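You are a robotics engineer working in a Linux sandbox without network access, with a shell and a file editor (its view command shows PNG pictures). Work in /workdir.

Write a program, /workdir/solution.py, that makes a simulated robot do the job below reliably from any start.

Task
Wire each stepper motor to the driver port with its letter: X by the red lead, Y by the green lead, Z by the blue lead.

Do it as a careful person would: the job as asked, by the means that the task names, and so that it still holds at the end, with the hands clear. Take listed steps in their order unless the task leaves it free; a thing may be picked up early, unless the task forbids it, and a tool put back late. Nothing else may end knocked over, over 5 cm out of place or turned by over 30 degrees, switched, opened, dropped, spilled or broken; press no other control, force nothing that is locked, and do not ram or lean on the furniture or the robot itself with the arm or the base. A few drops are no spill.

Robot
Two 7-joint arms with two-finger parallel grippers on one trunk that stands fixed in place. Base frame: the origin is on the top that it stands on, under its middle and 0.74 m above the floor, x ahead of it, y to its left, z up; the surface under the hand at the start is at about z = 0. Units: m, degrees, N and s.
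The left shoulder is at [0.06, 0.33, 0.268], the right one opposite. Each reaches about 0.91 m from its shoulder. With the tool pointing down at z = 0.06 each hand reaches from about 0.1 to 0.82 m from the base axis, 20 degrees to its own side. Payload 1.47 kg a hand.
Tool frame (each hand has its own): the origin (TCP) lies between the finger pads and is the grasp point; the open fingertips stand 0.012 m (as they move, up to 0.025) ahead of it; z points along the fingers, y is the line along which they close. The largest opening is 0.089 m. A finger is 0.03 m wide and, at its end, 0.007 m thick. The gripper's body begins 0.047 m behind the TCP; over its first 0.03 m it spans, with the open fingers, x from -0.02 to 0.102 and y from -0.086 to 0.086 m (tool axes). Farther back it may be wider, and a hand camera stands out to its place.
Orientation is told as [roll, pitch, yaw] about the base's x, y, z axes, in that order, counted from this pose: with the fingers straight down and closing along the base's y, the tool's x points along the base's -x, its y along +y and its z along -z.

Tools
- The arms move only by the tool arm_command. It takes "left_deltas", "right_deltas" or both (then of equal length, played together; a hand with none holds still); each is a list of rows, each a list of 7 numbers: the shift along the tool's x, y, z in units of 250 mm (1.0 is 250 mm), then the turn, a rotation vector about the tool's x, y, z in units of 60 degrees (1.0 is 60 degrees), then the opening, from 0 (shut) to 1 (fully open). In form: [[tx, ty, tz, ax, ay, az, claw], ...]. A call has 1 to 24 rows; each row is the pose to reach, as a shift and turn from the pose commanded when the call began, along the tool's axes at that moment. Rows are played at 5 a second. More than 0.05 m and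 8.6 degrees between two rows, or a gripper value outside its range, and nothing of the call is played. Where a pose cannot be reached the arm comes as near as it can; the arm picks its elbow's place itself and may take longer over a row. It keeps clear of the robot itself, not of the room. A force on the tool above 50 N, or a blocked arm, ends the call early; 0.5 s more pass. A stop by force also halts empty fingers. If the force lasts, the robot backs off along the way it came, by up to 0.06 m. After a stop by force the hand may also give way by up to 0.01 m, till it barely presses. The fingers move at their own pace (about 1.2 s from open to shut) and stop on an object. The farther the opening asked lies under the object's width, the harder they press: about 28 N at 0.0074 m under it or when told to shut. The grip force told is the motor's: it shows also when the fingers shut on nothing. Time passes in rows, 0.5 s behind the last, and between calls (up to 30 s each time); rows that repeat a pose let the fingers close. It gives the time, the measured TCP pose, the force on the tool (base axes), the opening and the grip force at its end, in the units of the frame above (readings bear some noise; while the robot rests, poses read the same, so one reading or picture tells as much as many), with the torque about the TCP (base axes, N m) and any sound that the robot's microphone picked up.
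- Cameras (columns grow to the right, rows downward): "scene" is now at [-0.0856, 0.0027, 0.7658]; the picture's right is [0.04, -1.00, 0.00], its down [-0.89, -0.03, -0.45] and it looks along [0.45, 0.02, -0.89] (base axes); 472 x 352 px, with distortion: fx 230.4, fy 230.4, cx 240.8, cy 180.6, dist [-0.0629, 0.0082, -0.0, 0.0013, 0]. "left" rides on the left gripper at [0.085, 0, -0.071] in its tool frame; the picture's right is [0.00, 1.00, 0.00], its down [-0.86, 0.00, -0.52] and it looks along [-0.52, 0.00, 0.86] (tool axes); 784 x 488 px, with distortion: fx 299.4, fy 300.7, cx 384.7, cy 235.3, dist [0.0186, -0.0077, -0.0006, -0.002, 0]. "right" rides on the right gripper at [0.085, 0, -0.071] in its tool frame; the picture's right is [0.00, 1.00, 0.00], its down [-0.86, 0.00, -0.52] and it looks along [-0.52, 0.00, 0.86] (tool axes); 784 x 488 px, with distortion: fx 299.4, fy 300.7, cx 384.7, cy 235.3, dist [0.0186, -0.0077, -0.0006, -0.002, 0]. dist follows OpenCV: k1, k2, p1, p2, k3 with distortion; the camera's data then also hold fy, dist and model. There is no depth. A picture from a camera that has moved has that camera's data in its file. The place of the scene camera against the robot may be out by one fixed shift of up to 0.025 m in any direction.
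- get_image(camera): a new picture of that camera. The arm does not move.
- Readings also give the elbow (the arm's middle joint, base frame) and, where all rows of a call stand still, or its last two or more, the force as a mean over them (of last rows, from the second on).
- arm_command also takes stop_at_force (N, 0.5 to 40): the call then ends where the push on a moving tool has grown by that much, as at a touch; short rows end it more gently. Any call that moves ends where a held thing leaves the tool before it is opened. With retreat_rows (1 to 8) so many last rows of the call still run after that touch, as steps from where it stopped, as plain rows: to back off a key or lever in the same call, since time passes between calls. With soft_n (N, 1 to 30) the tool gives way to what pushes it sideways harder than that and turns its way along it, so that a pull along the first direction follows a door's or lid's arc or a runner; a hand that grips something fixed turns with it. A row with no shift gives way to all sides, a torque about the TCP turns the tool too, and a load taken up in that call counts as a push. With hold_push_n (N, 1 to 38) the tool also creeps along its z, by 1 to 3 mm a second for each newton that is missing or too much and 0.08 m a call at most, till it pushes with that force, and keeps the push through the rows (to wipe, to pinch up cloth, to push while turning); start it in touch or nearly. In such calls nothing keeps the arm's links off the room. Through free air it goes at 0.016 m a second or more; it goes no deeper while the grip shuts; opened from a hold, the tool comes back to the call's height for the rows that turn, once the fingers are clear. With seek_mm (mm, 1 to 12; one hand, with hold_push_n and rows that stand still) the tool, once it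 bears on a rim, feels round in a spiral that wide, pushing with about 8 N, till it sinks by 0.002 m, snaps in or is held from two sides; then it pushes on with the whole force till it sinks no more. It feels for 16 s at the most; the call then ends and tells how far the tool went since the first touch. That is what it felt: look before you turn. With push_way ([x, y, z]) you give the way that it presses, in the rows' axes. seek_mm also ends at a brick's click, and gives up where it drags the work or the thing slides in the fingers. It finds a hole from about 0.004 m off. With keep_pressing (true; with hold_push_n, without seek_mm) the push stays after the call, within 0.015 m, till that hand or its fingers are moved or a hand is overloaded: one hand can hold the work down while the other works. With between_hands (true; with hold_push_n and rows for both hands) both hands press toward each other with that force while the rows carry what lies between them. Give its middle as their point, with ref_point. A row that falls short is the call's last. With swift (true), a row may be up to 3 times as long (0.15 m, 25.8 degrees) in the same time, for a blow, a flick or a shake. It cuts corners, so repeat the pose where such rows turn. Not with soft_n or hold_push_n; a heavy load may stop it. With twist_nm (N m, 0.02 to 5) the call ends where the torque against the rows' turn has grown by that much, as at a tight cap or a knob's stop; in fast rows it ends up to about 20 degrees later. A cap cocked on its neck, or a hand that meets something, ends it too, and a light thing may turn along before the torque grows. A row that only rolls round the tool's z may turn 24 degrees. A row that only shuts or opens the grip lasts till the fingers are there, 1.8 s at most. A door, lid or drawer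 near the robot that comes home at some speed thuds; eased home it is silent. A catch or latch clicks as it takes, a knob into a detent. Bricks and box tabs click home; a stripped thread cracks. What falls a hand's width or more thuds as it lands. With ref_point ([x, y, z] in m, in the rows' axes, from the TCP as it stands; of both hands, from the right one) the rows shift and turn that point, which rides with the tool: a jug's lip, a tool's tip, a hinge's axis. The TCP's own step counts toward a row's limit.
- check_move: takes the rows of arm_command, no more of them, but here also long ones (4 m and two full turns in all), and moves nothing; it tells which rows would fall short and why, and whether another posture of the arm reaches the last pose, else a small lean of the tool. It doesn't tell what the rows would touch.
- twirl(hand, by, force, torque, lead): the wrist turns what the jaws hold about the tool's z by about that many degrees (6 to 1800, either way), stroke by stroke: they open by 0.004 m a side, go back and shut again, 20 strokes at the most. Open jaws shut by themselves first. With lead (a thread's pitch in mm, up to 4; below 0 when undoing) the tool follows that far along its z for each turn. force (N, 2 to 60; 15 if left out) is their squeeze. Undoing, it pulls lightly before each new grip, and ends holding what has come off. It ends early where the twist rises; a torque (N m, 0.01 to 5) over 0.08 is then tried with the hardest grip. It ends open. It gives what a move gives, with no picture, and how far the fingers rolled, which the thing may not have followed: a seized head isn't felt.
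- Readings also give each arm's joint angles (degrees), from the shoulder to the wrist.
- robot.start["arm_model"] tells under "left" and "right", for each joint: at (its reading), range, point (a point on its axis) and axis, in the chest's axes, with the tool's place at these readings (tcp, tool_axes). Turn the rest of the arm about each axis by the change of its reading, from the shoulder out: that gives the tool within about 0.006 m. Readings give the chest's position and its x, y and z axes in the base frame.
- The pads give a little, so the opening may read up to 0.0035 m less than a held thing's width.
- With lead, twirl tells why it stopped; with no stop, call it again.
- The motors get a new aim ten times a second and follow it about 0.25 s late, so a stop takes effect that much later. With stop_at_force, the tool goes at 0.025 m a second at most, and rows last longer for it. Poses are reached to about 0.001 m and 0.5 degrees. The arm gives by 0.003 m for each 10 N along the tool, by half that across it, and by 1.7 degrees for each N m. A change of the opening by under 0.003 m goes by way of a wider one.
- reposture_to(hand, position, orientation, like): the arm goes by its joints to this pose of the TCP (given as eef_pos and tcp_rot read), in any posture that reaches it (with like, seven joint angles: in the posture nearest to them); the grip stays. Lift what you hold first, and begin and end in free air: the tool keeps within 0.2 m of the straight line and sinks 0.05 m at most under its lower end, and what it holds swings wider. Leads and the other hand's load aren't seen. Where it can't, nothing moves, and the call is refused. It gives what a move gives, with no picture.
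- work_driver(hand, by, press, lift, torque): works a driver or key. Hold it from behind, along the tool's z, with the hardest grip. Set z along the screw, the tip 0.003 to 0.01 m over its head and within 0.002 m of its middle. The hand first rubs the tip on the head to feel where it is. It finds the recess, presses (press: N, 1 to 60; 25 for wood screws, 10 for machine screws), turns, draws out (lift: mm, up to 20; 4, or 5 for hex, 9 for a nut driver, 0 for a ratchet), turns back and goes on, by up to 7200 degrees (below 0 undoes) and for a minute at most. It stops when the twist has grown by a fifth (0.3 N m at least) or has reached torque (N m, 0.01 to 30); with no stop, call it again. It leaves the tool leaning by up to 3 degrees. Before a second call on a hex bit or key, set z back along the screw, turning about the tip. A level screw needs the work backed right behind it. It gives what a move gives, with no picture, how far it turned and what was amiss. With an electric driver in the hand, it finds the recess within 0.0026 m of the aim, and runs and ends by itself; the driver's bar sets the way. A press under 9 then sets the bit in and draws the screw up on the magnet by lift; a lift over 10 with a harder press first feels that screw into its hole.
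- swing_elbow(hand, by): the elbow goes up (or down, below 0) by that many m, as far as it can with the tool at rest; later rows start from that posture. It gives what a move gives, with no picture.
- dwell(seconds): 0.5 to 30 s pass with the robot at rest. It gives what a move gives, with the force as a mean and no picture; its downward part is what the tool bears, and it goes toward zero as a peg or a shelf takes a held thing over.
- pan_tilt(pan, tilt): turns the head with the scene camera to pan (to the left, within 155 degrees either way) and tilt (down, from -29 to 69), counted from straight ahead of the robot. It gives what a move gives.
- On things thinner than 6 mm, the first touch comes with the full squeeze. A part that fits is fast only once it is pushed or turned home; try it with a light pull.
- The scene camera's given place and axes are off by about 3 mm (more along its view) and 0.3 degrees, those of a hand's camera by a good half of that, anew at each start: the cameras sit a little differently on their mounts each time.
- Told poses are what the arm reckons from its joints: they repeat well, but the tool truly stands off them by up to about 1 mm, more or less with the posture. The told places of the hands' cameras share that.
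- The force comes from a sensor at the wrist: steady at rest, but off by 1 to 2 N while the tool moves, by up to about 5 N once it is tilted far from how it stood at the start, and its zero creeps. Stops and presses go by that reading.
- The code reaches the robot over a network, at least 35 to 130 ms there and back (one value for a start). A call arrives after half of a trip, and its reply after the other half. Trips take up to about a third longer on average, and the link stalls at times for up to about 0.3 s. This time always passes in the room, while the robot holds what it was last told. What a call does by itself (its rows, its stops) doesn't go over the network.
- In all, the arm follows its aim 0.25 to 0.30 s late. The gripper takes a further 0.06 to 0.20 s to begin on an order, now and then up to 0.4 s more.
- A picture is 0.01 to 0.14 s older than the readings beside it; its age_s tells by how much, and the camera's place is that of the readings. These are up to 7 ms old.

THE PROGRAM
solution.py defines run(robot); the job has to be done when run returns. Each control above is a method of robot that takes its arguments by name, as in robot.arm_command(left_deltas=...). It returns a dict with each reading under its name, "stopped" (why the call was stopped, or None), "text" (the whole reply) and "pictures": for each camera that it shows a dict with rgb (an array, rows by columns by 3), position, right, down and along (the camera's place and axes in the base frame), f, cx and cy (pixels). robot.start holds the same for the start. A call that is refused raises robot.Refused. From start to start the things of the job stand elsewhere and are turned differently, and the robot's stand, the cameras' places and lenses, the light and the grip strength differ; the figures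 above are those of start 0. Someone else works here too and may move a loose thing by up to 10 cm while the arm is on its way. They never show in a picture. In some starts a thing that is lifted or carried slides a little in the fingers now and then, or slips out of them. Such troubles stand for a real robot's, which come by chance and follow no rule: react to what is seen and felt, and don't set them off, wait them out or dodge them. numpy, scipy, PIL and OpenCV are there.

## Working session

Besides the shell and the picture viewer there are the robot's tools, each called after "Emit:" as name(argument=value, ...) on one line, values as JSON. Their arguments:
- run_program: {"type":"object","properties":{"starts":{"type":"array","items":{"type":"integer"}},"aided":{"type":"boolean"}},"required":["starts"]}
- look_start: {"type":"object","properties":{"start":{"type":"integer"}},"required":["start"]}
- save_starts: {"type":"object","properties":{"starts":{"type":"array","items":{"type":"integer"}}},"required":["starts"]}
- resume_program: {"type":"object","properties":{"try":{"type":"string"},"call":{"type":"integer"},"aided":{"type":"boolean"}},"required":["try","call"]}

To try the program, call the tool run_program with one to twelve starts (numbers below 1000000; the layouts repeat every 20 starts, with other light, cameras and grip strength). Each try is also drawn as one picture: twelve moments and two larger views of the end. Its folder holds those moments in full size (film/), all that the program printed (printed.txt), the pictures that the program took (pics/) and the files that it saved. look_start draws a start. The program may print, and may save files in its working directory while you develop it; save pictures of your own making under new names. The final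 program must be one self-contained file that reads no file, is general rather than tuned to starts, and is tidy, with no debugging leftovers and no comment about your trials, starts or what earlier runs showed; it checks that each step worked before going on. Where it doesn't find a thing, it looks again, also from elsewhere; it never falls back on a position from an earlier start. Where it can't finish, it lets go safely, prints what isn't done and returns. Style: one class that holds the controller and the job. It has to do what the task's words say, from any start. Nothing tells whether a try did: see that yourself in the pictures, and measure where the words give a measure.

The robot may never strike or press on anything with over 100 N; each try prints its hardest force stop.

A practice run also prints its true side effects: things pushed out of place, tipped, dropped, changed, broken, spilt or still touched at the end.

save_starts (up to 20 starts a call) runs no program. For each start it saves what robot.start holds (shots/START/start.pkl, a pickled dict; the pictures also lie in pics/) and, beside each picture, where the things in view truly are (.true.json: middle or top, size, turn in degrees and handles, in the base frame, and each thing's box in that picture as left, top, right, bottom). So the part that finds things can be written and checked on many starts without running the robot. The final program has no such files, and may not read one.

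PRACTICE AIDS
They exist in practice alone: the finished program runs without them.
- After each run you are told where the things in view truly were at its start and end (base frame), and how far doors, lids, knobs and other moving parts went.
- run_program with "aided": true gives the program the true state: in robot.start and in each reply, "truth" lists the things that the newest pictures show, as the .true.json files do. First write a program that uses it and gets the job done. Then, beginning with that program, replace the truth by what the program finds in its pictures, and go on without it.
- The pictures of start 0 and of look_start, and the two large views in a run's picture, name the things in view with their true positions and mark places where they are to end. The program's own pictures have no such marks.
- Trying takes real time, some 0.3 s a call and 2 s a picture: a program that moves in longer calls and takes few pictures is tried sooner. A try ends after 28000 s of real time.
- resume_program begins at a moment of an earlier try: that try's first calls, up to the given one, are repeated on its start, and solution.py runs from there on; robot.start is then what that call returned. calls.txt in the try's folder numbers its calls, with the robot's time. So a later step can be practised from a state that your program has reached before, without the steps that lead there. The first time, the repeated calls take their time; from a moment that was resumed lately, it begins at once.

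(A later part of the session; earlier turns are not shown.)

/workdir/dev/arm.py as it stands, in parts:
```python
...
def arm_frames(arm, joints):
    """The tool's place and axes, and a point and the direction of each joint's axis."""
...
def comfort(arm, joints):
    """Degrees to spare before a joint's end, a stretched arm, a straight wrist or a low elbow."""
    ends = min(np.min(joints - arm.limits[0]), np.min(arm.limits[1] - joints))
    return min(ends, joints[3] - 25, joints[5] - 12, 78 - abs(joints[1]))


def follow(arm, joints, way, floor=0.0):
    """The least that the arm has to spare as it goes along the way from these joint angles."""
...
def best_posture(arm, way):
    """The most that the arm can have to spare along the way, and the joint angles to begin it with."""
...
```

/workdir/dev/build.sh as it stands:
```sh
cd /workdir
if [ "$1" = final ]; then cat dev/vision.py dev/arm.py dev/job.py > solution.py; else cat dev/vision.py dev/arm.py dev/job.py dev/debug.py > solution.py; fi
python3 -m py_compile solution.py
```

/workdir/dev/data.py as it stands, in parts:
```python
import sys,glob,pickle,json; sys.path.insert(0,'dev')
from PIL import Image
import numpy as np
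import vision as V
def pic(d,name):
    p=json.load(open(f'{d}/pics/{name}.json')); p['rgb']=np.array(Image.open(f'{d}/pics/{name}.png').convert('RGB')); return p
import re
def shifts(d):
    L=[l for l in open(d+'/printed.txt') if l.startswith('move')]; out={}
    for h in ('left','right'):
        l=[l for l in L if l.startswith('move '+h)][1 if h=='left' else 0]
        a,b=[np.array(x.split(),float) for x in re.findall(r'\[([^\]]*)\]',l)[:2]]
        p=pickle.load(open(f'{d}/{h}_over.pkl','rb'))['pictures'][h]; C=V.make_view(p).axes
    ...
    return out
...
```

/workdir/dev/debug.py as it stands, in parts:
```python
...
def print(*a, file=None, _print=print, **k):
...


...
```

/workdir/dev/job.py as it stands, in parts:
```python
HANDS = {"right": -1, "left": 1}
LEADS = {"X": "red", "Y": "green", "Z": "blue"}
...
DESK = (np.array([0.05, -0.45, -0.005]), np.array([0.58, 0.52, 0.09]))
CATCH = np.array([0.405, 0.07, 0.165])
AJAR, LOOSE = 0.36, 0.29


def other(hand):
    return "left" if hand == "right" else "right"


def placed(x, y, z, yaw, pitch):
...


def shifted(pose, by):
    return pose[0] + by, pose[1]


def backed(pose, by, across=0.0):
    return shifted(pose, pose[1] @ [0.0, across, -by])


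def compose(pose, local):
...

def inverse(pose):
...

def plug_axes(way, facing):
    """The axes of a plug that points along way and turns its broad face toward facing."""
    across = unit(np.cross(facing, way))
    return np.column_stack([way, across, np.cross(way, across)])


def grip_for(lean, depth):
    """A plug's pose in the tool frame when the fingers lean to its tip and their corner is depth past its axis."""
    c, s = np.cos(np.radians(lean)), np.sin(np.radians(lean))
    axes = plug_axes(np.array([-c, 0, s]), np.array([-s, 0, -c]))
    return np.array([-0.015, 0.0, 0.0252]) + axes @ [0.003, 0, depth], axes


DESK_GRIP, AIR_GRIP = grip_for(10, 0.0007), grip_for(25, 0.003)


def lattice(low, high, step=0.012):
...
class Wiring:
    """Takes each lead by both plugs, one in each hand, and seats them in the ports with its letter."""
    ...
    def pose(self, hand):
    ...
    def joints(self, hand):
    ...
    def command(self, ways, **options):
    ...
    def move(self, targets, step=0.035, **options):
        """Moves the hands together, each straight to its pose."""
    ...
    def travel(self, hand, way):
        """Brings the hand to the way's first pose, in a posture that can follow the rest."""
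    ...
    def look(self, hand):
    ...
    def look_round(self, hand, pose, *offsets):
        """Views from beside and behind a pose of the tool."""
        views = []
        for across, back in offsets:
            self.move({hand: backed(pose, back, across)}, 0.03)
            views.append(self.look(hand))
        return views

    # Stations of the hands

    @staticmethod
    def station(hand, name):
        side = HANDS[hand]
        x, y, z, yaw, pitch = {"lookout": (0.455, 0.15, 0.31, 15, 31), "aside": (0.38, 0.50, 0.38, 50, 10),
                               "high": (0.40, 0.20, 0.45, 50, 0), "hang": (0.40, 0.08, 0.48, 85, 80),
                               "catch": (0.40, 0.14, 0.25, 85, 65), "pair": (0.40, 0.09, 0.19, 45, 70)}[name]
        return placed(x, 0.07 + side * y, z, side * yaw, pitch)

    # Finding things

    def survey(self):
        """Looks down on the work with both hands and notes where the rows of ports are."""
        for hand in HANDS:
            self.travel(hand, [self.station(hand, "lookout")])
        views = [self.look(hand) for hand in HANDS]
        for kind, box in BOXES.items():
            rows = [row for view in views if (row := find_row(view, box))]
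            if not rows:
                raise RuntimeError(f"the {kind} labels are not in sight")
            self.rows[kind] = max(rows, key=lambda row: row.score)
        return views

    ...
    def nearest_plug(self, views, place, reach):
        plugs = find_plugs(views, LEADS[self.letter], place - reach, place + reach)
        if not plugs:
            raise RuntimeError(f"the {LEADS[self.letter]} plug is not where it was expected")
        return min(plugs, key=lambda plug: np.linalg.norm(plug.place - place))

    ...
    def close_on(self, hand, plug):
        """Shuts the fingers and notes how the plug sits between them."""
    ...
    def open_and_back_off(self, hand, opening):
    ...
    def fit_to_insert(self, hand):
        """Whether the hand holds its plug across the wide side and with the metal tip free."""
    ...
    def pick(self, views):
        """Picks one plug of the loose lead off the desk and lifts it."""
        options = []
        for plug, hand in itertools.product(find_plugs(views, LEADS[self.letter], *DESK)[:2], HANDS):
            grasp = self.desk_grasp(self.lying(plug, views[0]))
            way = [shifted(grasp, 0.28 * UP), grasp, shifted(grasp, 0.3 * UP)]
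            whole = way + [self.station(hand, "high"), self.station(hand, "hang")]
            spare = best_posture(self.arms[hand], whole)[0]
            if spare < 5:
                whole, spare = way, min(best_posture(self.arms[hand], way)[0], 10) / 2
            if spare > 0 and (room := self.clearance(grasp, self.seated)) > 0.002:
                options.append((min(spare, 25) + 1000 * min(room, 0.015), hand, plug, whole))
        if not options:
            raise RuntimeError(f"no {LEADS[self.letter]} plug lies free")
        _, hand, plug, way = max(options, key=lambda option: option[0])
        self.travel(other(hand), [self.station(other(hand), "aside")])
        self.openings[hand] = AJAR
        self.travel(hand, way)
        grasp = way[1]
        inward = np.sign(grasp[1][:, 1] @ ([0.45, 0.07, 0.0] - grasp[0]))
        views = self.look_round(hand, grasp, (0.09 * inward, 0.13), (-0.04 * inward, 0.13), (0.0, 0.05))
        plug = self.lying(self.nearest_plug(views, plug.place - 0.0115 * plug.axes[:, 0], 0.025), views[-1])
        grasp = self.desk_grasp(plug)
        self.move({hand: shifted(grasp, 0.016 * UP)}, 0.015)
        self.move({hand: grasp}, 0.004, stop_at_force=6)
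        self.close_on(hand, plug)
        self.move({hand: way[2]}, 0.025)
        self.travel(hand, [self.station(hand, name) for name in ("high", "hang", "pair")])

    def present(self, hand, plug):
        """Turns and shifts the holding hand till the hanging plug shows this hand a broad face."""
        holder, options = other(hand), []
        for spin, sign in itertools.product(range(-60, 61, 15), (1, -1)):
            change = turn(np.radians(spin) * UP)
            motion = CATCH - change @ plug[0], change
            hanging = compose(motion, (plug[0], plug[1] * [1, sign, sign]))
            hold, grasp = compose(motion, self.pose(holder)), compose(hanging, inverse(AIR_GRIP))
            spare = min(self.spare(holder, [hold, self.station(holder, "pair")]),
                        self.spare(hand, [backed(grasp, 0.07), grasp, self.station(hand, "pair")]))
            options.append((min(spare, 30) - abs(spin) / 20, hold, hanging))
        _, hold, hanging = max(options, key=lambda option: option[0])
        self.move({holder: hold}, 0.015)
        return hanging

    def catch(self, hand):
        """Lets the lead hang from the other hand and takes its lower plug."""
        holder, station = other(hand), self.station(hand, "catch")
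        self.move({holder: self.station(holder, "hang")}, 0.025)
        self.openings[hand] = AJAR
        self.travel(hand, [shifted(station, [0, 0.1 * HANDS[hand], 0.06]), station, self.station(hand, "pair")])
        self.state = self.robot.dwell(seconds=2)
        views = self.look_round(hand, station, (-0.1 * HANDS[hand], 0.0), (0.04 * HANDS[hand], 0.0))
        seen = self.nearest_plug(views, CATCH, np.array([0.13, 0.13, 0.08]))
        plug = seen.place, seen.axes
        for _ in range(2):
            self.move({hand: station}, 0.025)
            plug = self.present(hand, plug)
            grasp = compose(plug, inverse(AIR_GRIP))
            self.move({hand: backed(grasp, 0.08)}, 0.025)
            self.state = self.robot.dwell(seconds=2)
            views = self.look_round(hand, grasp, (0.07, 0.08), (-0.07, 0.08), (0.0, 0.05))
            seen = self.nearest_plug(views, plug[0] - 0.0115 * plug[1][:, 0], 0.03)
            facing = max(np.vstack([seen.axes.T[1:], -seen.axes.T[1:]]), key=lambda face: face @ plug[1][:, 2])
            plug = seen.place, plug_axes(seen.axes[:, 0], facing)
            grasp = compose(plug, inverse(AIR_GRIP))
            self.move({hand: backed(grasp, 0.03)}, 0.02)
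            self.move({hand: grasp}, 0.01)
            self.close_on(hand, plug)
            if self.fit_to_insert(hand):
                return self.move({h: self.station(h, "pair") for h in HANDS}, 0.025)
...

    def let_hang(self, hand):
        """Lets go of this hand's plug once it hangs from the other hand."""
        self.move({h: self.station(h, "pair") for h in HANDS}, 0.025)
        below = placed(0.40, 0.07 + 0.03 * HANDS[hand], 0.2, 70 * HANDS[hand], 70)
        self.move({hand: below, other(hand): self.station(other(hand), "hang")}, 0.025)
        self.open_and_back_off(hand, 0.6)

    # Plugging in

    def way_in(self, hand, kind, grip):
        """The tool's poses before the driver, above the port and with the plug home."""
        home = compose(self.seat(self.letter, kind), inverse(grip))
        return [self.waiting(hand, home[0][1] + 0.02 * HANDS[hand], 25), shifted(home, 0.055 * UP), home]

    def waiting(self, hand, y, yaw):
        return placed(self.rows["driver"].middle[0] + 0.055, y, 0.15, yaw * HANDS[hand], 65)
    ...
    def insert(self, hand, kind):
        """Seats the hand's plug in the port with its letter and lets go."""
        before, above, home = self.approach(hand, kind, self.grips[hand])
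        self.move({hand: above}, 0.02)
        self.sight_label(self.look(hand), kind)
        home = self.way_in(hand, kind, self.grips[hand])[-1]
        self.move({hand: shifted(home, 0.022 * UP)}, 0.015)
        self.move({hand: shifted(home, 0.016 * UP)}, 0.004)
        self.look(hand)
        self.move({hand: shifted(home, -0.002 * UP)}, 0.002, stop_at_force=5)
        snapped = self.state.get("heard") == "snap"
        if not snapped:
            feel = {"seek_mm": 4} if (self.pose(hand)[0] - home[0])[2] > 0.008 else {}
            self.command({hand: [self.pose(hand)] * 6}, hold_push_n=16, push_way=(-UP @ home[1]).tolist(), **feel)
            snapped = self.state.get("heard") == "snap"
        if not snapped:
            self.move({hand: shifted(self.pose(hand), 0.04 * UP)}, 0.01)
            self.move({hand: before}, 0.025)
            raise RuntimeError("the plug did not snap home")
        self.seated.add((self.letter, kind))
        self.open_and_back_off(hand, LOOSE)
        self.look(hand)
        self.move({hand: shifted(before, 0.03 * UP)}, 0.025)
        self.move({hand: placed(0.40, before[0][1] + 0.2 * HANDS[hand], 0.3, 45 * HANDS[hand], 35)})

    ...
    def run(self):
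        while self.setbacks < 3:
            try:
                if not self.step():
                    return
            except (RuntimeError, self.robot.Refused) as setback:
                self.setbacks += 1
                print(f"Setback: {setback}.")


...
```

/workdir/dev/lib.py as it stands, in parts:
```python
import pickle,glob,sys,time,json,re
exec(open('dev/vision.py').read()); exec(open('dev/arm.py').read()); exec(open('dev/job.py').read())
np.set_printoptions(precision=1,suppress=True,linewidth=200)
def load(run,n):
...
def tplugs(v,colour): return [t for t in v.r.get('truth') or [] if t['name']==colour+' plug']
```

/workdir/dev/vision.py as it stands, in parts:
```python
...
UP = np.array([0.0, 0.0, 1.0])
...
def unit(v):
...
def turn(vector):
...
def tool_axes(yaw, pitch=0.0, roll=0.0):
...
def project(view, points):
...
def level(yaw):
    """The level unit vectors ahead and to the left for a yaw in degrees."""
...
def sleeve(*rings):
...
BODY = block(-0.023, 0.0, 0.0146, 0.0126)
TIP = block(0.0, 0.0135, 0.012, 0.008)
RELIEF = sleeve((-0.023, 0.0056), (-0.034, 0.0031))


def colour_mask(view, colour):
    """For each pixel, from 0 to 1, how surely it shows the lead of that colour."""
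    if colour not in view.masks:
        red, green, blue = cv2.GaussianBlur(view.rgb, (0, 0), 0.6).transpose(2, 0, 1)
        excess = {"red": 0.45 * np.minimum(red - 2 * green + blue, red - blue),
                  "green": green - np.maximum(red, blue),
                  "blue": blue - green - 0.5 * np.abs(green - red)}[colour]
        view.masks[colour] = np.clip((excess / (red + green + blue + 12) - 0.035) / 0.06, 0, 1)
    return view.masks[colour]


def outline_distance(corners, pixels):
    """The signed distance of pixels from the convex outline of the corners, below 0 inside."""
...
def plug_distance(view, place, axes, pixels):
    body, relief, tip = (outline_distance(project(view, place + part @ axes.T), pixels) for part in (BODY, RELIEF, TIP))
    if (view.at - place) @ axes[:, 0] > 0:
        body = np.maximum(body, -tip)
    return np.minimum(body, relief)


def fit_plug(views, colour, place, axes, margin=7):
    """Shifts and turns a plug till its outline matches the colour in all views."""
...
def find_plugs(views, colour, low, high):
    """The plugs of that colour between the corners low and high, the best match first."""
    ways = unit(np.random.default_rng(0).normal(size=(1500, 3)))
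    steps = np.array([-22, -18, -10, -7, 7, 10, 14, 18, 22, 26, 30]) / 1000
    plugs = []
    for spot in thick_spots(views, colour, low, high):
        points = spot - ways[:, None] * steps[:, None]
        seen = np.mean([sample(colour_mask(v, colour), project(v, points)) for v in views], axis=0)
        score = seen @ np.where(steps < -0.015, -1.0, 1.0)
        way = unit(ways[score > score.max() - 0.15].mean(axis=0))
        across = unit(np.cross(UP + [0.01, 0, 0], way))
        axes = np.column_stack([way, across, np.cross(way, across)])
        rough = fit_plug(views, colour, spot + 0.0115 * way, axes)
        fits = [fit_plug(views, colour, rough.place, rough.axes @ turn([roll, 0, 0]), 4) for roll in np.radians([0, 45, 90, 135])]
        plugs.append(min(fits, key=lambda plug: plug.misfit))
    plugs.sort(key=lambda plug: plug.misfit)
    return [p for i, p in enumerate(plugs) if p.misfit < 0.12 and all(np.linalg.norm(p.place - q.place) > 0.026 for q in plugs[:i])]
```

```bash
cd /workdir; python3 - <<'E'
s=open('dev/vision.py').read()
old=s[s.index("        way = unit(ways[score > score.max() - 0.15]"):s.index("        fits = [fit_plug(views, colour, rough.place")]
new='''        guesses = []
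        for _ in range(3):
            near = ways @ ways[np.argmax(score)] > 0.6
            way = unit(ways[near & (score > score.max() - 0.15)].mean(axis=0))
            guesses.append(fit_plug(views, colour, spot + 0.0115 * way, plug_axes(way, UP + [0.01, 0, 0])))
            score[near] = -9
            if guesses[-1].misfit < 0.05:
                break
        rough = min(guesses, key=lambda plug: plug.misfit)
'''
s=s.replace(old,new)
j=open('dev/job.py').read()
pa=j[j.index("def plug_axes"):j.index("def grip_for")]
j=j.replace(pa,""); open('dev/job.py','w').write(j)
s=s.replace("def colour_mask(",pa+"def colour_mask(")
s=s.replace("RELIEF = sleeve((-0.023, 0.0056), (-0.034, 0.0031))\n","RELIEF = sleeve((-0.023, 0.0056), (-0.034, 0.0031))\nCORD = sleeve((-0.034, 0.0025), (-0.046, 0.0025))\n")
s=s.replace('''    body, relief, tip = (outline_distance(project(view, place + part @ axes.T), pixels) for part in (BODY, RELIEF, TIP))
''','''    body, relief, cord, tip = (outline_distance(project(view, place + part @ axes.T), pixels)
                               for part in (BODY, RELIEF, CORD, TIP))
''').replace("return np.minimum(body, relief)","return np.min([body, relief, cord], axis=0)")
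open('dev/vision.py','w').write(s)
E
cat > dev/t12.py <<'E'
exec(open('dev/lib.py').read())
np.set_printoptions(precision=3)
for run,ns,col in (('014_start0',(16,17),'green'),('013_start3',(6,7),'blue'),('013_start3',(6,7,8),'blue'),('014_start3',(13,14,15),'blue'),('014_start3',(27,28),'green'),('014_start3',(29,30,31),'green'),('014_start3',(43,44),'red'),('014_start3',(45,46,47),'red')):
    V=[load(run,n) for n in ns]; t=min(tplugs(V[-1],col),key=lambda t:t['centre'][2])
    c=np.array([.405,.07,.165]); r=np.array([.13,.13,.08]); t0=time.time()
    for p in find_plugs(V,col,c-r,c+r):
        print(run,ns,((p.place-.0047*p.axes[:,0]-t['centre'])*1000).round(1),'yaw',round(np.degrees(np.arctan2(p.axes[1,1],p.axes[0,1]))%180),t['yaw']%180,'tilt',round(np.degrees(np.arccos(-p.axes[2,0]))),t['tilt'],round(p.misfit,3),round(time.time()-t0,1))
E
python3 dev/t12.py;  python3 dev/t6.py | tail -38 | cut -c1-120
```

```text
014_start0 (16, 17) [-2.9 -4.1 -0.9] yaw 29 28.0 tilt 24 22 0.057 0.7
013_start3 (6, 7) [-2.6  0.8 -1. ] yaw 115 115.0 tilt 8 8 0.033 0.8
013_start3 (6, 7, 8) [-2.1  0.8 -1.3] yaw 114 115.0 tilt 8 8 0.033 1.4
014_start3 (13, 14, 15) [-1.8  1.4 -1. ] yaw 149 148.0 tilt 9 8 0.032 1.8
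014_start3 (27, 28) [ 1.9 -1.1  1.4] yaw 166 167.0 tilt 6 6 0.025 0.7
014_start3 (29, 30, 31) [ 0.9 -1.5  1.6] yaw 169 168.0 tilt 7 7 0.025 1.8
014_start3 (43, 44) [-2.9  0.5 -1.5] yaw 56 53.0 tilt 29 27 0.01 0.4
014_start3 (45, 46, 47) [-2.2 -0.1  0.1] yaw 43 42.0 tilt 29 27 0.019 2.0
20 r [-0.1 -2.  -1.4 -0.3  0.4 -2.5] 0.012 | [ 0.6 -2.2 -2.1 -0.6 -1.3 -1. ] 0.014 0.8
20 g [ 0.1 -0.6  0.8 -0.1  0.7 82.4] 0.012 | [ 0.1  0.  -0.6 -0.4 -0.9 11.1] 0.015 2.6
20 b [-0.3  0.7 -1.   0.9 -7.   2.6] 0.015 | [ 0.3  0.  -0.7 -0.6 -1.7 -5.7] 0.015 1.8
21 r [-0.3  0.  -0.5 -0.6 -1.7 -2.1] 0.009 | [-0.6 -0.2 -0.2  0.  -2.3  1.3] 0.015 0.9
21 g [-0.1 -0.3  0.6 -0.5  0.4 88.1] 0.012 | [-0.6 -0.4  0.6 -0.6 -0.3 86. ] 0.013 0.8
21 b [-0.3  0.4 -0.2  0.5  0.1 -2.4] 0.062 | [  0.    0.2   0.7  -1.1   1.  -10. ] 0.067 2.5
22 r [-0.8  0.3 -0.9  0.  -1.2  2.3] 0.014 | [-0.3 -0.2 -0.7  0.  -0.6  1.1] 0.015 1.0
22 g [-1.1 -1.9 -1.3 -0.7 -0.9 85.9] 0.013 | [-1.3 -1.7 -0.8 -0.5 -1.2 88.1] 0.014 2.4
22 b [-0.1  0.9 -0.2  0.8 -1.1  3.3] 0.014 | [ 0.3 -0.5 -0.4  0.4  1.1 -1.7] 0.018 1.0
24 r [ 1.2 -0.6 -0.2 -0.6 -2.6 -4.5] 0.008 | [ 0.4 -0.2 -0.1  0.2 -1.3  1.6] 0.010 0.8
24 g [ 0.7  0.   1.2 -0.4 -0.2 88. ] 0.012 | [ 1.  -0.2  1.1 -0.2  0.2 86.6] 0.013 0.7
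24 b [ 0.3 -1.1 -1.4 -1.3 -2.2 -5.7] 0.020 | [ 0.2 -0.8 -0.7 -1.1 -0.6 -4.4] 0.034 0.8
25 r [ 0.2 -0.8 -0.6 -0.2 -2.8 -2.9] 0.007 | [-0.3 -0.2 -0.6  0.2 -4.5 -1.6] 0.012 1.9
25 g [-0.   0.2 -0.2  1.  -0.5  0.7] 0.014 | [ 0.7 -0.5 -0.4  0.5 -1.4 -0.1] 0.015 0.8
25 b [-0.5  0.3 -0.8 -0.7 -0.5 -4.7] 0.015 | [-0.6 -0.1 -1.6 -1.1 -2.6 -2.1] 0.016 0.9
26 r [ 0.3  0.5 -0.8 -1.1 -2.2 -1.2] 0.008 | [ -0.4   0.5  -0.1  -0.4 -14.1   0.4] 0.015 2.1
26 g [-0.1 -0.2 -0.9 -0.2 -1.1 85.9] 0.018 | [-0.6 -0.4 -0.6 -0.7 -3.5 85.8] 0.020 0.8
26 b [-0.2 -0.6 -0.2 -1.2 -1.5 -8.1] 0.015 | [-0.5 -0.1 -0.6 -0.2 -7.1 -0.7] 0.017 2.0
28 r [-0.2  0.1 -0.  -0.1 -2.1 -1.9] 0.010 | [ 0.1 -1.1 -0.5 -0.6 -1.2 -1.3] 0.011 0.8
28 g [ 0.5 -0.1  0.3  0.2 -0.5  1.7] 0.017 | [ 0.4 -0.3  0.   0.1 -0.7  0.1] 0.018 0.8
28 b [-0.7 -0.4 -0.5 -1.1 -2.6 -7.4] 0.013 | [-1.4  0.3 -0.9  0.3 -7.7  0.3] 0.020 1.9
29 r [-0.7 -0.4 -0.8 -0.5 -1.2 -2. ] 0.009 | [-1.1 -0.2 -0.9 -0.1 -3.6  1.3] 0.012 1.3
29 g [ 0.4 -1.1 -0.9 -0.3 -0.8  0.5] 0.015 | [ 0.5 -0.8 -0.6 -0.1 -0.4  0. ] 0.017 0.7
29 b [ 0.7 -0.   0.  -0.8 -0.8 -3.4] 0.014 | [ 1.  -0.5 -0.6 -1.8 -2.7 -4.9] 0.017 0.9
32 r [-0.1 -0.4 -1.1 -1.1 -2.9 -2. ] 0.008 | [-0.9 -0.4 -1.2 -0.3 -6.8  1.1] 0.013 2.1
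32 g [ 1.3 -0.1  0.7 -0.2 -0.1 89.4] 0.011 | [ 0.7 -0.3 -0.1 -0.3  0.2 85.1] 0.012 2.3
32 b [ 0.3  0.   0.6  0.2 -2.   3.3] 0.013 | [ 0.4 -0.2  0.2 -0.2 -3.6 -6.7] 0.018 0.9
34 r [-0.8 -0.2 -0.6 -0.3 -1.2 -2.2] 0.008 | [-0.6 -1.4 -1.6 -0.6 -1.4  0.3] 0.015 0.7
34 g [ 0.3 -1.3 -0.5 -0.3 -1.3  0.9] 0.015 | [ 0.2 -0.9  0.1 -0.3 -0.4  0.8] 0.015 0.7
34 b [-0.8 -0.4 -1.1 -0.2 -2.  -3.6] 0.013 | [ 0.4 -0.7 -1.5 -1.3 -3.8 -5.2] 0.013 0.9
35 r [-0.3  0.2 -0.2 -0.  -1.2 -1.1] 0.010 | [-0.3  0.3 -0.3  0.2 -0.8  2.2] 0.013 0.9
35 g [ 0.4  0.5 -0.7 -0.1 -0.9 84. ] 0.013 | [-0.   0.1 -0.8 -0.1 -1.   1.4] 0.014 0.8
35 b [ 0.4  0.4  0.1 -1.  -2.5 -5.3] 0.014 | [ 0.1  0.4  0.5 -0.2 -1.2 -3.7] 0.015 0.9
39 r [-1.  -0.4 -1.7 -0.1 -2.4 -1.2] 0.009 | [-1.5  0.1 -1.  -0.1 -1.8 -2.7] 0.010 1.8
39 g [ 0.4 -1.6  0.6  0.2  0.1 89.1] 0.010 | [-0.2 -1.9 -0.3  0.3 -0.1 85.3] 0.012 3.0
39 b [-0.1  0.3 -0.2 -1.9 -3.5 -5.5] 0.012 | [-0.4  0.7  0.  -0.5 -4.1 -2.7] 0.013 1.9
[-0.1 -0.2 -0.5 -0.3 -1.2 -0. ]
```

```bash
cd /workdir; python3 - <<'E'
a=open('dev/arm.py').read()
a=a.replace('''    """Degrees to spare before a joint's end, a stretched arm, a straight wrist or a low elbow."""
    ends = min(np.min(joints - arm.limits[0]), np.min(arm.limits[1] - joints))
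    return min(ends, joints[3] - 25, joints[5] - 12, 78 - abs(joints[1]))''','''    """Degrees to spare before a joint's end, a stretched arm, a straight wrist or an elbow low or far back."""
    ends = min(np.min(joints - arm.limits[0]), np.min(arm.limits[1] - joints))
    elbow = arm_frames(arm, joints)[2][3]
    return min(ends, joints[3] - 35, joints[5] - 12, 78 - abs(joints[1]), 250 * (elbow[0] + 0.09))''')
open('dev/arm.py','w').write(a)
s=open('dev/job.py').read()
s=s.replace('''CATCH = np.array([0.405, 0.07, 0.165])
''','')
s=s.replace('''def backed(pose, by, across=0.0):
    return shifted(pose, pose[1] @ [0.0, across, -by])''','''def backed(pose, by, across=0.0, under=0.0):
    return shifted(pose, pose[1] @ [-under, across, -by])''')
s=s.replace('''        for across, back in offsets:
            self.move({hand: backed(pose, back, across)}, 0.03)''','''        for offset in offsets:
            self.move({hand: backed(pose, *offset)}, 0.03)''')
i=s.index("    @staticmethod\n    def station"); j=s.index("    # Finding things")
s=s[:i]+s[j:]
s=s.replace("    # Stations of the hands\n\n","")
s=s.replace('''def shifted(pose, by):''','''def station(hand, name):
    x, y, z, yaw, pitch = STATIONS[name]
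    return placed(x, 0.05 + HANDS[hand] * y, z, HANDS[hand] * yaw, pitch)


def shifted(pose, by):''')
s=s.replace('''AJAR, LOOSE = 0.36, 0.29
''','''AJAR, LOOSE = 0.36, 0.29
# The hands' working poses: x, y toward the hand's own side, z, yaw toward its own side, pitch.
STATIONS = {"lookout": (0.41, 0.15, 0.31, 10, 31), "aside": (0.38, 0.50, 0.38, 50, 10),
            "high": (0.41, 0.20, 0.45, 50, 10), "dangle": (0.43, 0.08, 0.50, 85, 80),
            "offer": (0.37, -0.09, 0.50, 85, 80), "watch": (0.45, 0.27, 0.24, 45, 65),
            "catch": (0.35, 0.17, 0.165, 30, 65), "pair": (0.40, 0.09, 0.19, 45, 70)}
''')
s=s.replace("self.station(","station(")
s=s.replace('station(hand, "hang")]','station(hand, "dangle")]').replace('("high", "hang", "pair")','("high", "dangle", "offer", "pair")')
s=s.replace('''        plugs = find_plugs(views, LEADS[self.letter], place - reach, place + reach)
        if not plugs:
            raise RuntimeError(f"the {LEADS[self.letter]} plug is not where it was expected")
        return min(plugs, key=lambda plug: np.linalg.norm(plug.place - place))''','''        """The lead's plug that is nearest to place, from all views or else from any two of them."""
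        for some in [views, *itertools.combinations(views[::-1], 2)]:
            if plugs := find_plugs(some, LEADS[self.letter], place - reach, place + reach):
                return min(plugs, key=lambda plug: np.linalg.norm(plug.place - place))
        raise RuntimeError(f"the {LEADS[self.letter]} plug is not where it was expected")''')
s=s.replace("1000 * min(room, 0.015)","600 * min(room, 0.025)")
s=s.replace("(0.09 * inward, 0.13), (-0.04 * inward, 0.13), (0.0, 0.05))","(0.12, 0.09 * inward, 0.05), (0.12, -0.04 * inward, 0.05), (0.05,))")
i=s.index("    def present("); j=s.index("    # Plugging in")
s=s[:i]+'''    def present(self, hand, plug):
        """Turns and shifts the holding hand till the hanging plug shows this hand a broad face."""
        holder, options = other(hand), []
        spot, facing = station(hand, "catch")
        for spin, sign in itertools.product(range(-45, 46, 15), (1, -1)):
            change = turn(np.radians(spin) * UP)
            motion = spot - change @ plug[0], change
            hanging = compose(motion, (plug[0], plug[1] * [1, sign, sign]))
            hold, grasp = compose(motion, self.pose(holder)), compose(hanging, inverse(AIR_GRIP))
            way = [backed(grasp, *offset) for offset in AIR_VIEWS] + [grasp, station(hand, "pair")]
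            spare = min(self.spare(holder, [hold, station(holder, "pair")]), self.spare(hand, way))
            options.append((min(spare, 20) + 10 * grasp[1][:, 2] @ facing[:, 2] - abs(spin) / 20, hold, hanging))
        _, hold, hanging = max(options, key=lambda option: option[0])
        self.move({holder: hold}, 0.015)
        return hanging

    def catch(self, hand):
        """Lets the lead hang from the other hand and takes its lower plug."""
        holder, watch = other(hand), station(hand, "watch")
        self.openings[hand] = AJAR
        self.travel(hand, [shifted(watch, 0.07 * UP), watch, station(hand, "catch"), station(hand, "pair")])
        if self.pose(holder)[0][2] < 0.47:
            self.move({holder: station(holder, "dangle")}, 0.025)
        self.move({holder: station(holder, "offer")}, 0.02)
        self.state = self.robot.dwell(seconds=2)
        views = self.look_round(hand, watch, (0.0, 0.06), (0.0, -0.06))
        seen = self.nearest_plug(views, station(hand, "catch")[0], np.array([0.15, 0.15, 0.1]))
        plug = seen.place, seen.axes
        for _ in range(2):
            self.move({hand: watch}, 0.025)
            plug = self.present(hand, plug)
            self.state = self.robot.dwell(seconds=2)
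            views = self.look_round(hand, compose(plug, inverse(AIR_GRIP)), *AIR_VIEWS)
            seen = self.nearest_plug(views, plug[0] - 0.0115 * plug[1][:, 0], 0.03)
            facing = max(np.vstack([seen.axes.T[1:], -seen.axes.T[1:]]), key=lambda face: face @ plug[1][:, 2])
            plug = seen.place, plug_axes(seen.axes[:, 0], facing)
            grasp = compose(plug, inverse(AIR_GRIP))
            self.move({hand: backed(grasp, 0.03)}, 0.02)
            self.move({hand: grasp}, 0.01)
            self.close_on(hand, plug)
            if self.fit_to_insert(hand):
                return self.move({h: station(h, "pair") for h in HANDS}, 0.025)
            self.open_and_back_off(hand, AJAR)
            plug = plug[0], plug_axes(plug[1][:, 0], plug[1][:, 1])
        raise RuntimeError("the hanging plug would not sit in the fingers")

    def let_hang(self, hand):
        """Lets go of this hand's plug once it hangs from the other hand."""
        self.move({h: station(h, "pair") for h in HANDS}, 0.025)
        self.move({hand: shifted(station(hand, "catch"), 0.06 * UP), other(hand): station(other(hand), "offer")}, 0.025)
        self.open_and_back_off(hand, 0.6)

'''+s[j:]
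s=s.replace('''DESK_GRIP, AIR_GRIP = grip_for(10, 0.0007), grip_for(25, 0.003)
''','''DESK_GRIP, AIR_GRIP = grip_for(10, 0.0007), grip_for(25, 0.003)
AIR_VIEWS = (0.08, 0.065), (0.08, -0.065), (0.05,)
''')
old=s[s.index("        self.look(hand)\n        self.move({hand: shifted(home, -0.002"):s.index("        if not snapped:\n            self.move({hand: shifted(self.pose(hand), 0.04")]
s=s.replace(old,'''        self.move({hand: shifted(home, -0.002 * UP)}, 0.002, stop_at_force=5)
        snapped = self.state.get("heard") == "snap"
        for feel in ({}, {"seek_mm": 4}):
            if not snapped:
                self.command({hand: [self.pose(hand)] * 8}, hold_push_n=16, push_way=(-UP @ home[1]).tolist(), **feel)
                snapped = self.state.get("heard") == "snap"
''')
s=s.replace("self.setbacks < 3","self.setbacks < 5")
open('dev/job.py','w').write(s)
E
sh dev/build.sh; cat > dev/t11.py <<'E'
exec(open('dev/lib.py').read())
from types import SimpleNamespace as N
np.set_printoptions(precision=0)
W=Wiring(N(start=pickle.load(open('shots/0/start.pkl','rb'))))
for h,s in HANDS.items():
    for names in (['lookout'],['aside'],['high','dangle','offer','pair'],['watch','catch','pair']):
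        print(h,names,best_posture(W.arms[h],[station(h,n) for n in names]))
    q=best_posture(W.arms[h],[station(h,n) for n in ['watch','catch','pair']])[1]
    out=[]
    for yaw in range(-75,121,15):
        g=station(h,'catch')[0]+UP*.02,tool_axes(yaw*s,65)
        out.append((yaw,round(follow(W.arms[h],q,[station(h,'watch')]+[backed(g,*o) for o in AIR_VIEWS]+[g,station(h,'pair')]))))
    print('taker',out)
    q=best_posture(W.arms[h],[station(h,n) for n in ['offer','pair']])[1]; out=[]
    for yaw in range(25,146,15):
        g=station(other(h),'catch')[0]+UP*.32+.08*level(yaw*s)[0],tool_axes(yaw*s,80)
        out.append((yaw,round(follow(W.arms[h],q,[station(h,'offer'),g,station(h,'pair')]))))
    print('holder',out)
for st in range(20):
    T=json.load(open(f'shots/{st}/pics/000_scene.true.json'))['things']; out=[]
    for col in ('red','green','blue'):
        for t in [t for t in T if t['name']==col+' plug']:
            hd=(t['yaw']+270)%360-180; g=(np.array(t['centre'])-.017*level(hd)[0]+UP*.021,tool_axes(hd,-10)); o=''
            for h in HANDS:
                way=[shifted(g,.28*UP),g,shifted(g,.3*UP)]
                o+=f' {h[0]}{best_posture(W.arms[h],way+[station(h,"high"),station(h,"dangle")])[0]:2.0f}/{best_posture(W.arms[h],way)[0]:2.0f}'
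            out.append(f"{col[0]}{hd:4.0f}{o}")
    print(st,' | '.join(out))
E
python3 dev/t11.py
```

```text
right ['lookout'] (np.float64(48.35681426281799), array([ -40.,   30.,   81.,   93.,   -5.,  101., -125.]))
right ['aside'] (np.float64(23.377468066489776), array([-122.,   42.,  128.,  107.,  -24.,  105., -120.]))
right ['high', 'dangle', 'offer', 'pair'] (np.float64(30.551085385387047), array([  27.,   -9.,   -6.,   90.,    9.,  102., -106.]))
right ['watch', 'catch', 'pair'] (np.float64(37.86545253204075), array([ -50.,   36.,   55.,   99.,   21.,  102., -128.]))
taker [(-75, 0), (-60, 0), (-45, 2), (-30, 8), (-15, 11), (0, 16), (15, 22), (30, 30), (45, 35), (60, 25), (75, 20), (90, 17), (105, 0), (120, 0)]
holder [(25, 0), (40, 20), (55, 32), (70, 32), (85, 32), (100, 19), (115, -5), (130, -6), (145, -6)]
left ['lookout'] (np.float64(43.15295353084099), array([ -62.,   32.,   94.,   99.,  -10.,  106., -132.]))
left ['aside'] (np.float64(26.77575861965613), array([-138.,   23.,  118.,   99.,  -15.,  101., -148.]))
left ['high', 'dangle', 'offer', 'pair'] (np.float64(32.12279959488137), array([-108.,   24.,  134.,   94.,   -8.,  105., -103.]))
left ['watch', 'catch', 'pair'] (np.float64(36.34257772775837), array([ -58.,   41.,   55.,   92.,   13.,  111., -131.]))
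taker [(-75, 0), (-60, 0), (-45, 7), (-30, 16), (-15, 19), (0, 22), (15, 26), (30, 31), (45, 32), (60, 25), (75, 15), (90, 14), (105, 15), (120, -2)]
holder [(25, 0), (40, 7), (55, 9), (70, 11), (85, 33), (100, 8), (115, -14), (130, -15), (145, -15)]
0 r  29 r12/12 l 2/ 2 | r  29 r 5/14 l 0/ 0 | g -86 r29/39 l 0/17 | g -83 r24/33 l 0/ 8 | b -11 r 0/ 0 l 3/17 | b -11 r 0/ 0 l 9/ 9
1 r -14 r21/21 l20/20 | r -14 r14/14 l 0/ 0 | g -70 r24/37 l 2/16 | g -70 r19/31 l 6/ 7 | b -28 r 0/ 0 l 0/20 | b -28 r 0/ 0 l 0/10
2 r -27 r13/13 l23/33 | r -27 r 5/ 5 l26/33 | g -96 r35/35 l 0/23 | g -96 r39/41 l 0/13 | b -20 r 0/ 0 l 7/19 | b -28 r 0/ 0 l11/12
3 r -18 r23/27 l23/33 | r -18 r12/20 l26/32 | g -74 r31/40 l 0/32 | g -74 r30/40 l 0/20 | b -28 r 0/ 0 l 0/27 | b -28 r 0/ 0 l 5/19
4 r -36 r15/16 l24/32 | r -36 r 8/ 8 l25/32 | g -70 r31/40 l 0/29 | g -70 r30/39 l 0/17 | b  26 r 0/ 0 l14/14 | b  26 r22/22 l23/23
5 r  13 r 8/ 8 l29/36 | r  13 r 9/ 9 l30/30 | g -57 r29/35 l 6/27 | g -57 r22/39 l11/21 | b  32 r25/25 l12/12 | b  32 r29/29 l10/21
6 r  -1 r12/12 l27/36 | r  -1 r 6/ 6 l29/33 | g-115 r35/41 l 0/34 | g-115 r33/41 l 0/28 | b   2 r 0/ 0 l11/11 | b   2 r24/24 l16/16
7 r -12 r20/29 l30/33 | r -12 r22/22 l30/30 | g -58 r29/38 l 4/22 | g -58 r24/39 l 8/13 | b  23 r 0/ 0 l10/10 | b  23 r 0/ 0 l17/17
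8 r  33 r11/11 l29/38 | r  33 r 6/ 6 l31/36 | g-115 r 8/ 8 l 0/36 | g-115 r17/17 l 0/28 | b  -3 r 0/ 0 l 4/15 | b  -3 r 0/ 0 l11/11
9 r -12 r 8/ 8 l29/32 | r -12 r 1/ 1 l15/15 | g-112 r39/41 l 0/33 | g-112 r36/42 l 0/31 | b  23 r 0/ 0 l18/18 | b  23 r 0/ 0 l23/26
10 r -24 r27/30 l30/30 | r -24 r22/22 l23/23 | g -65 r30/30 l 0/25 | g -65 r34/40 l 0/15 | b  32 r 0/ 0 l 8/ 8 | b  32 r 0/ 0 l11/11
11 r  15 r26/28 l30/36 | r  15 r23/23 l23/23 | g -87 r33/40 l 0/34 | g -87 r30/39 l 0/23 | b  10 r20/20 l10/10 | b  10 r29/32 l17/17
12 r   6 r11/11 l28/36 | r   6 r13/13 l29/33 | g -87 r35/35 l 0/26 | g -87 r36/41 l 0/18 | b -22 r 0/ 0 l 7/24 | b -23 r 0/ 0 l 9/17
13 r   8 r10/10 l27/36 | r   8 r12/12 l29/35 | g-101 r34/42 l 0/32 | g-101 r31/42 l 0/23 | b -19 r 0/ 0 l10/22 | b -19 r 3/ 3 l 6/15
14 r  37 r 8/ 8 l 7/ 7 | r  37 r 0/13 l 0/ 0 | g -59 r24/40 l 8/11 | g -59 r18/35 l13/13 | b  21 r 0/ 0 l15/15 | b  21 r10/10 l20/22
15 r -17 r13/16 l26/34 | r -17 r12/12 l27/33 | g-105 r26/38 l 0/23 | g-105 r24/36 l 0/22 | b  20 r 0/ 0 l 8/ 9 | b  20 r 1/ 1 l16/16
16 r -31 r18/19 l29/29 | r -31 r10/10 l17/17 | g-125 r30/39 l 0/37 | g-125 r30/39 l 0/35 | b  18 r 0/ 0 l 6/ 8 | b  18 r 0/ 0 l10/10
17 r   6 r16/20 l25/37 | r   5 r13/13 l27/36 | g -56 r30/39 l 1/20 | g -56 r30/38 l 6/16 | b  31 r 0/ 0 l18/18 | b  31 r14/14 l23/26
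18 r  26 r21/21 l29/38 | r  26 r17/17 l31/35 | g -67 r33/40 l 0/17 | g -67 r31/41 l 0/12 | b  13 r 0/ 0 l 9/ 9 | b  13 r26/26 l16/16
19 r  19 r24/24 l31/34 | r  19 r20/20 l14/14 | g -73 r28/42 l 0/16 | g -73 r22/33 l 2/ 8 | b  16 r 0/ 0 l14/17 | b  16 r 0/ 0 l19/19
```

```bash
cd /workdir; ls; ls dev; wc -l dev/*.py solution.py; cat dev/build.sh dev/lg.sh
```

```text
__pycache__
dev
pics
runs
shots
solution.py
start0
view
arm.py
base.py
build.sh
cam.py
data.py
debug.py
exp1.py
exp2.py
exp3.py
job.py
kin.py
lg.sh
lib.py
mont.py
pk.py
sheet.py
t1.py
t10.py
t11.py
t12.py
t13.py
t2.py
t3.py
t4.py
t5.py
t6.py
t7.py
t8.py
t9.py
vision.py
    67 dev/arm.py
    31 dev/base.py
    20 dev/cam.py
    21 dev/data.py
    86 dev/debug.py
   140 dev/exp1.py
   150 dev/exp2.py
   139 dev/exp3.py
   428 dev/job.py
    24 dev/kin.py
    24 dev/lib.py
    12 dev/mont.py
     8 dev/pk.py
     9 dev/sheet.py
    19 dev/t1.py
    19 dev/t10.py
    28 dev/t11.py
     7 dev/t12.py
     8 dev/t13.py
    19 dev/t2.py
     9 dev/t3.py
    20 dev/t4.py
    23 dev/t5.py
    28 dev/t6.py
    27 dev/t7.py
    17 dev/t8.py
    25 dev/t9.py
   307 dev/vision.py
   888 solution.py
  2603 total
cd /workdir
if [ "$1" = final ]; then cat dev/vision.py dev/arm.py dev/job.py > solution.py; else cat dev/vision.py dev/arm.py dev/job.py dev/debug.py > solution.py; fi
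python3 -m py_compile solution.py
# compact log view: run [pattern]
sed -E 's/ +/ /g; s/\[ /[/g; s/ \]/]/g; s/the force on the tool changed.*( t[0-9.]+)$/FORCE\1/; s/it sank and bears.*(HEARD.*)$/sank \1/; s/.stop_at_force./saf/; s/.hold_push_n./push/' /workdir/runs/$1/log.txt | grep -E "${2:-.}" | cut -c1-${3:-210}
```

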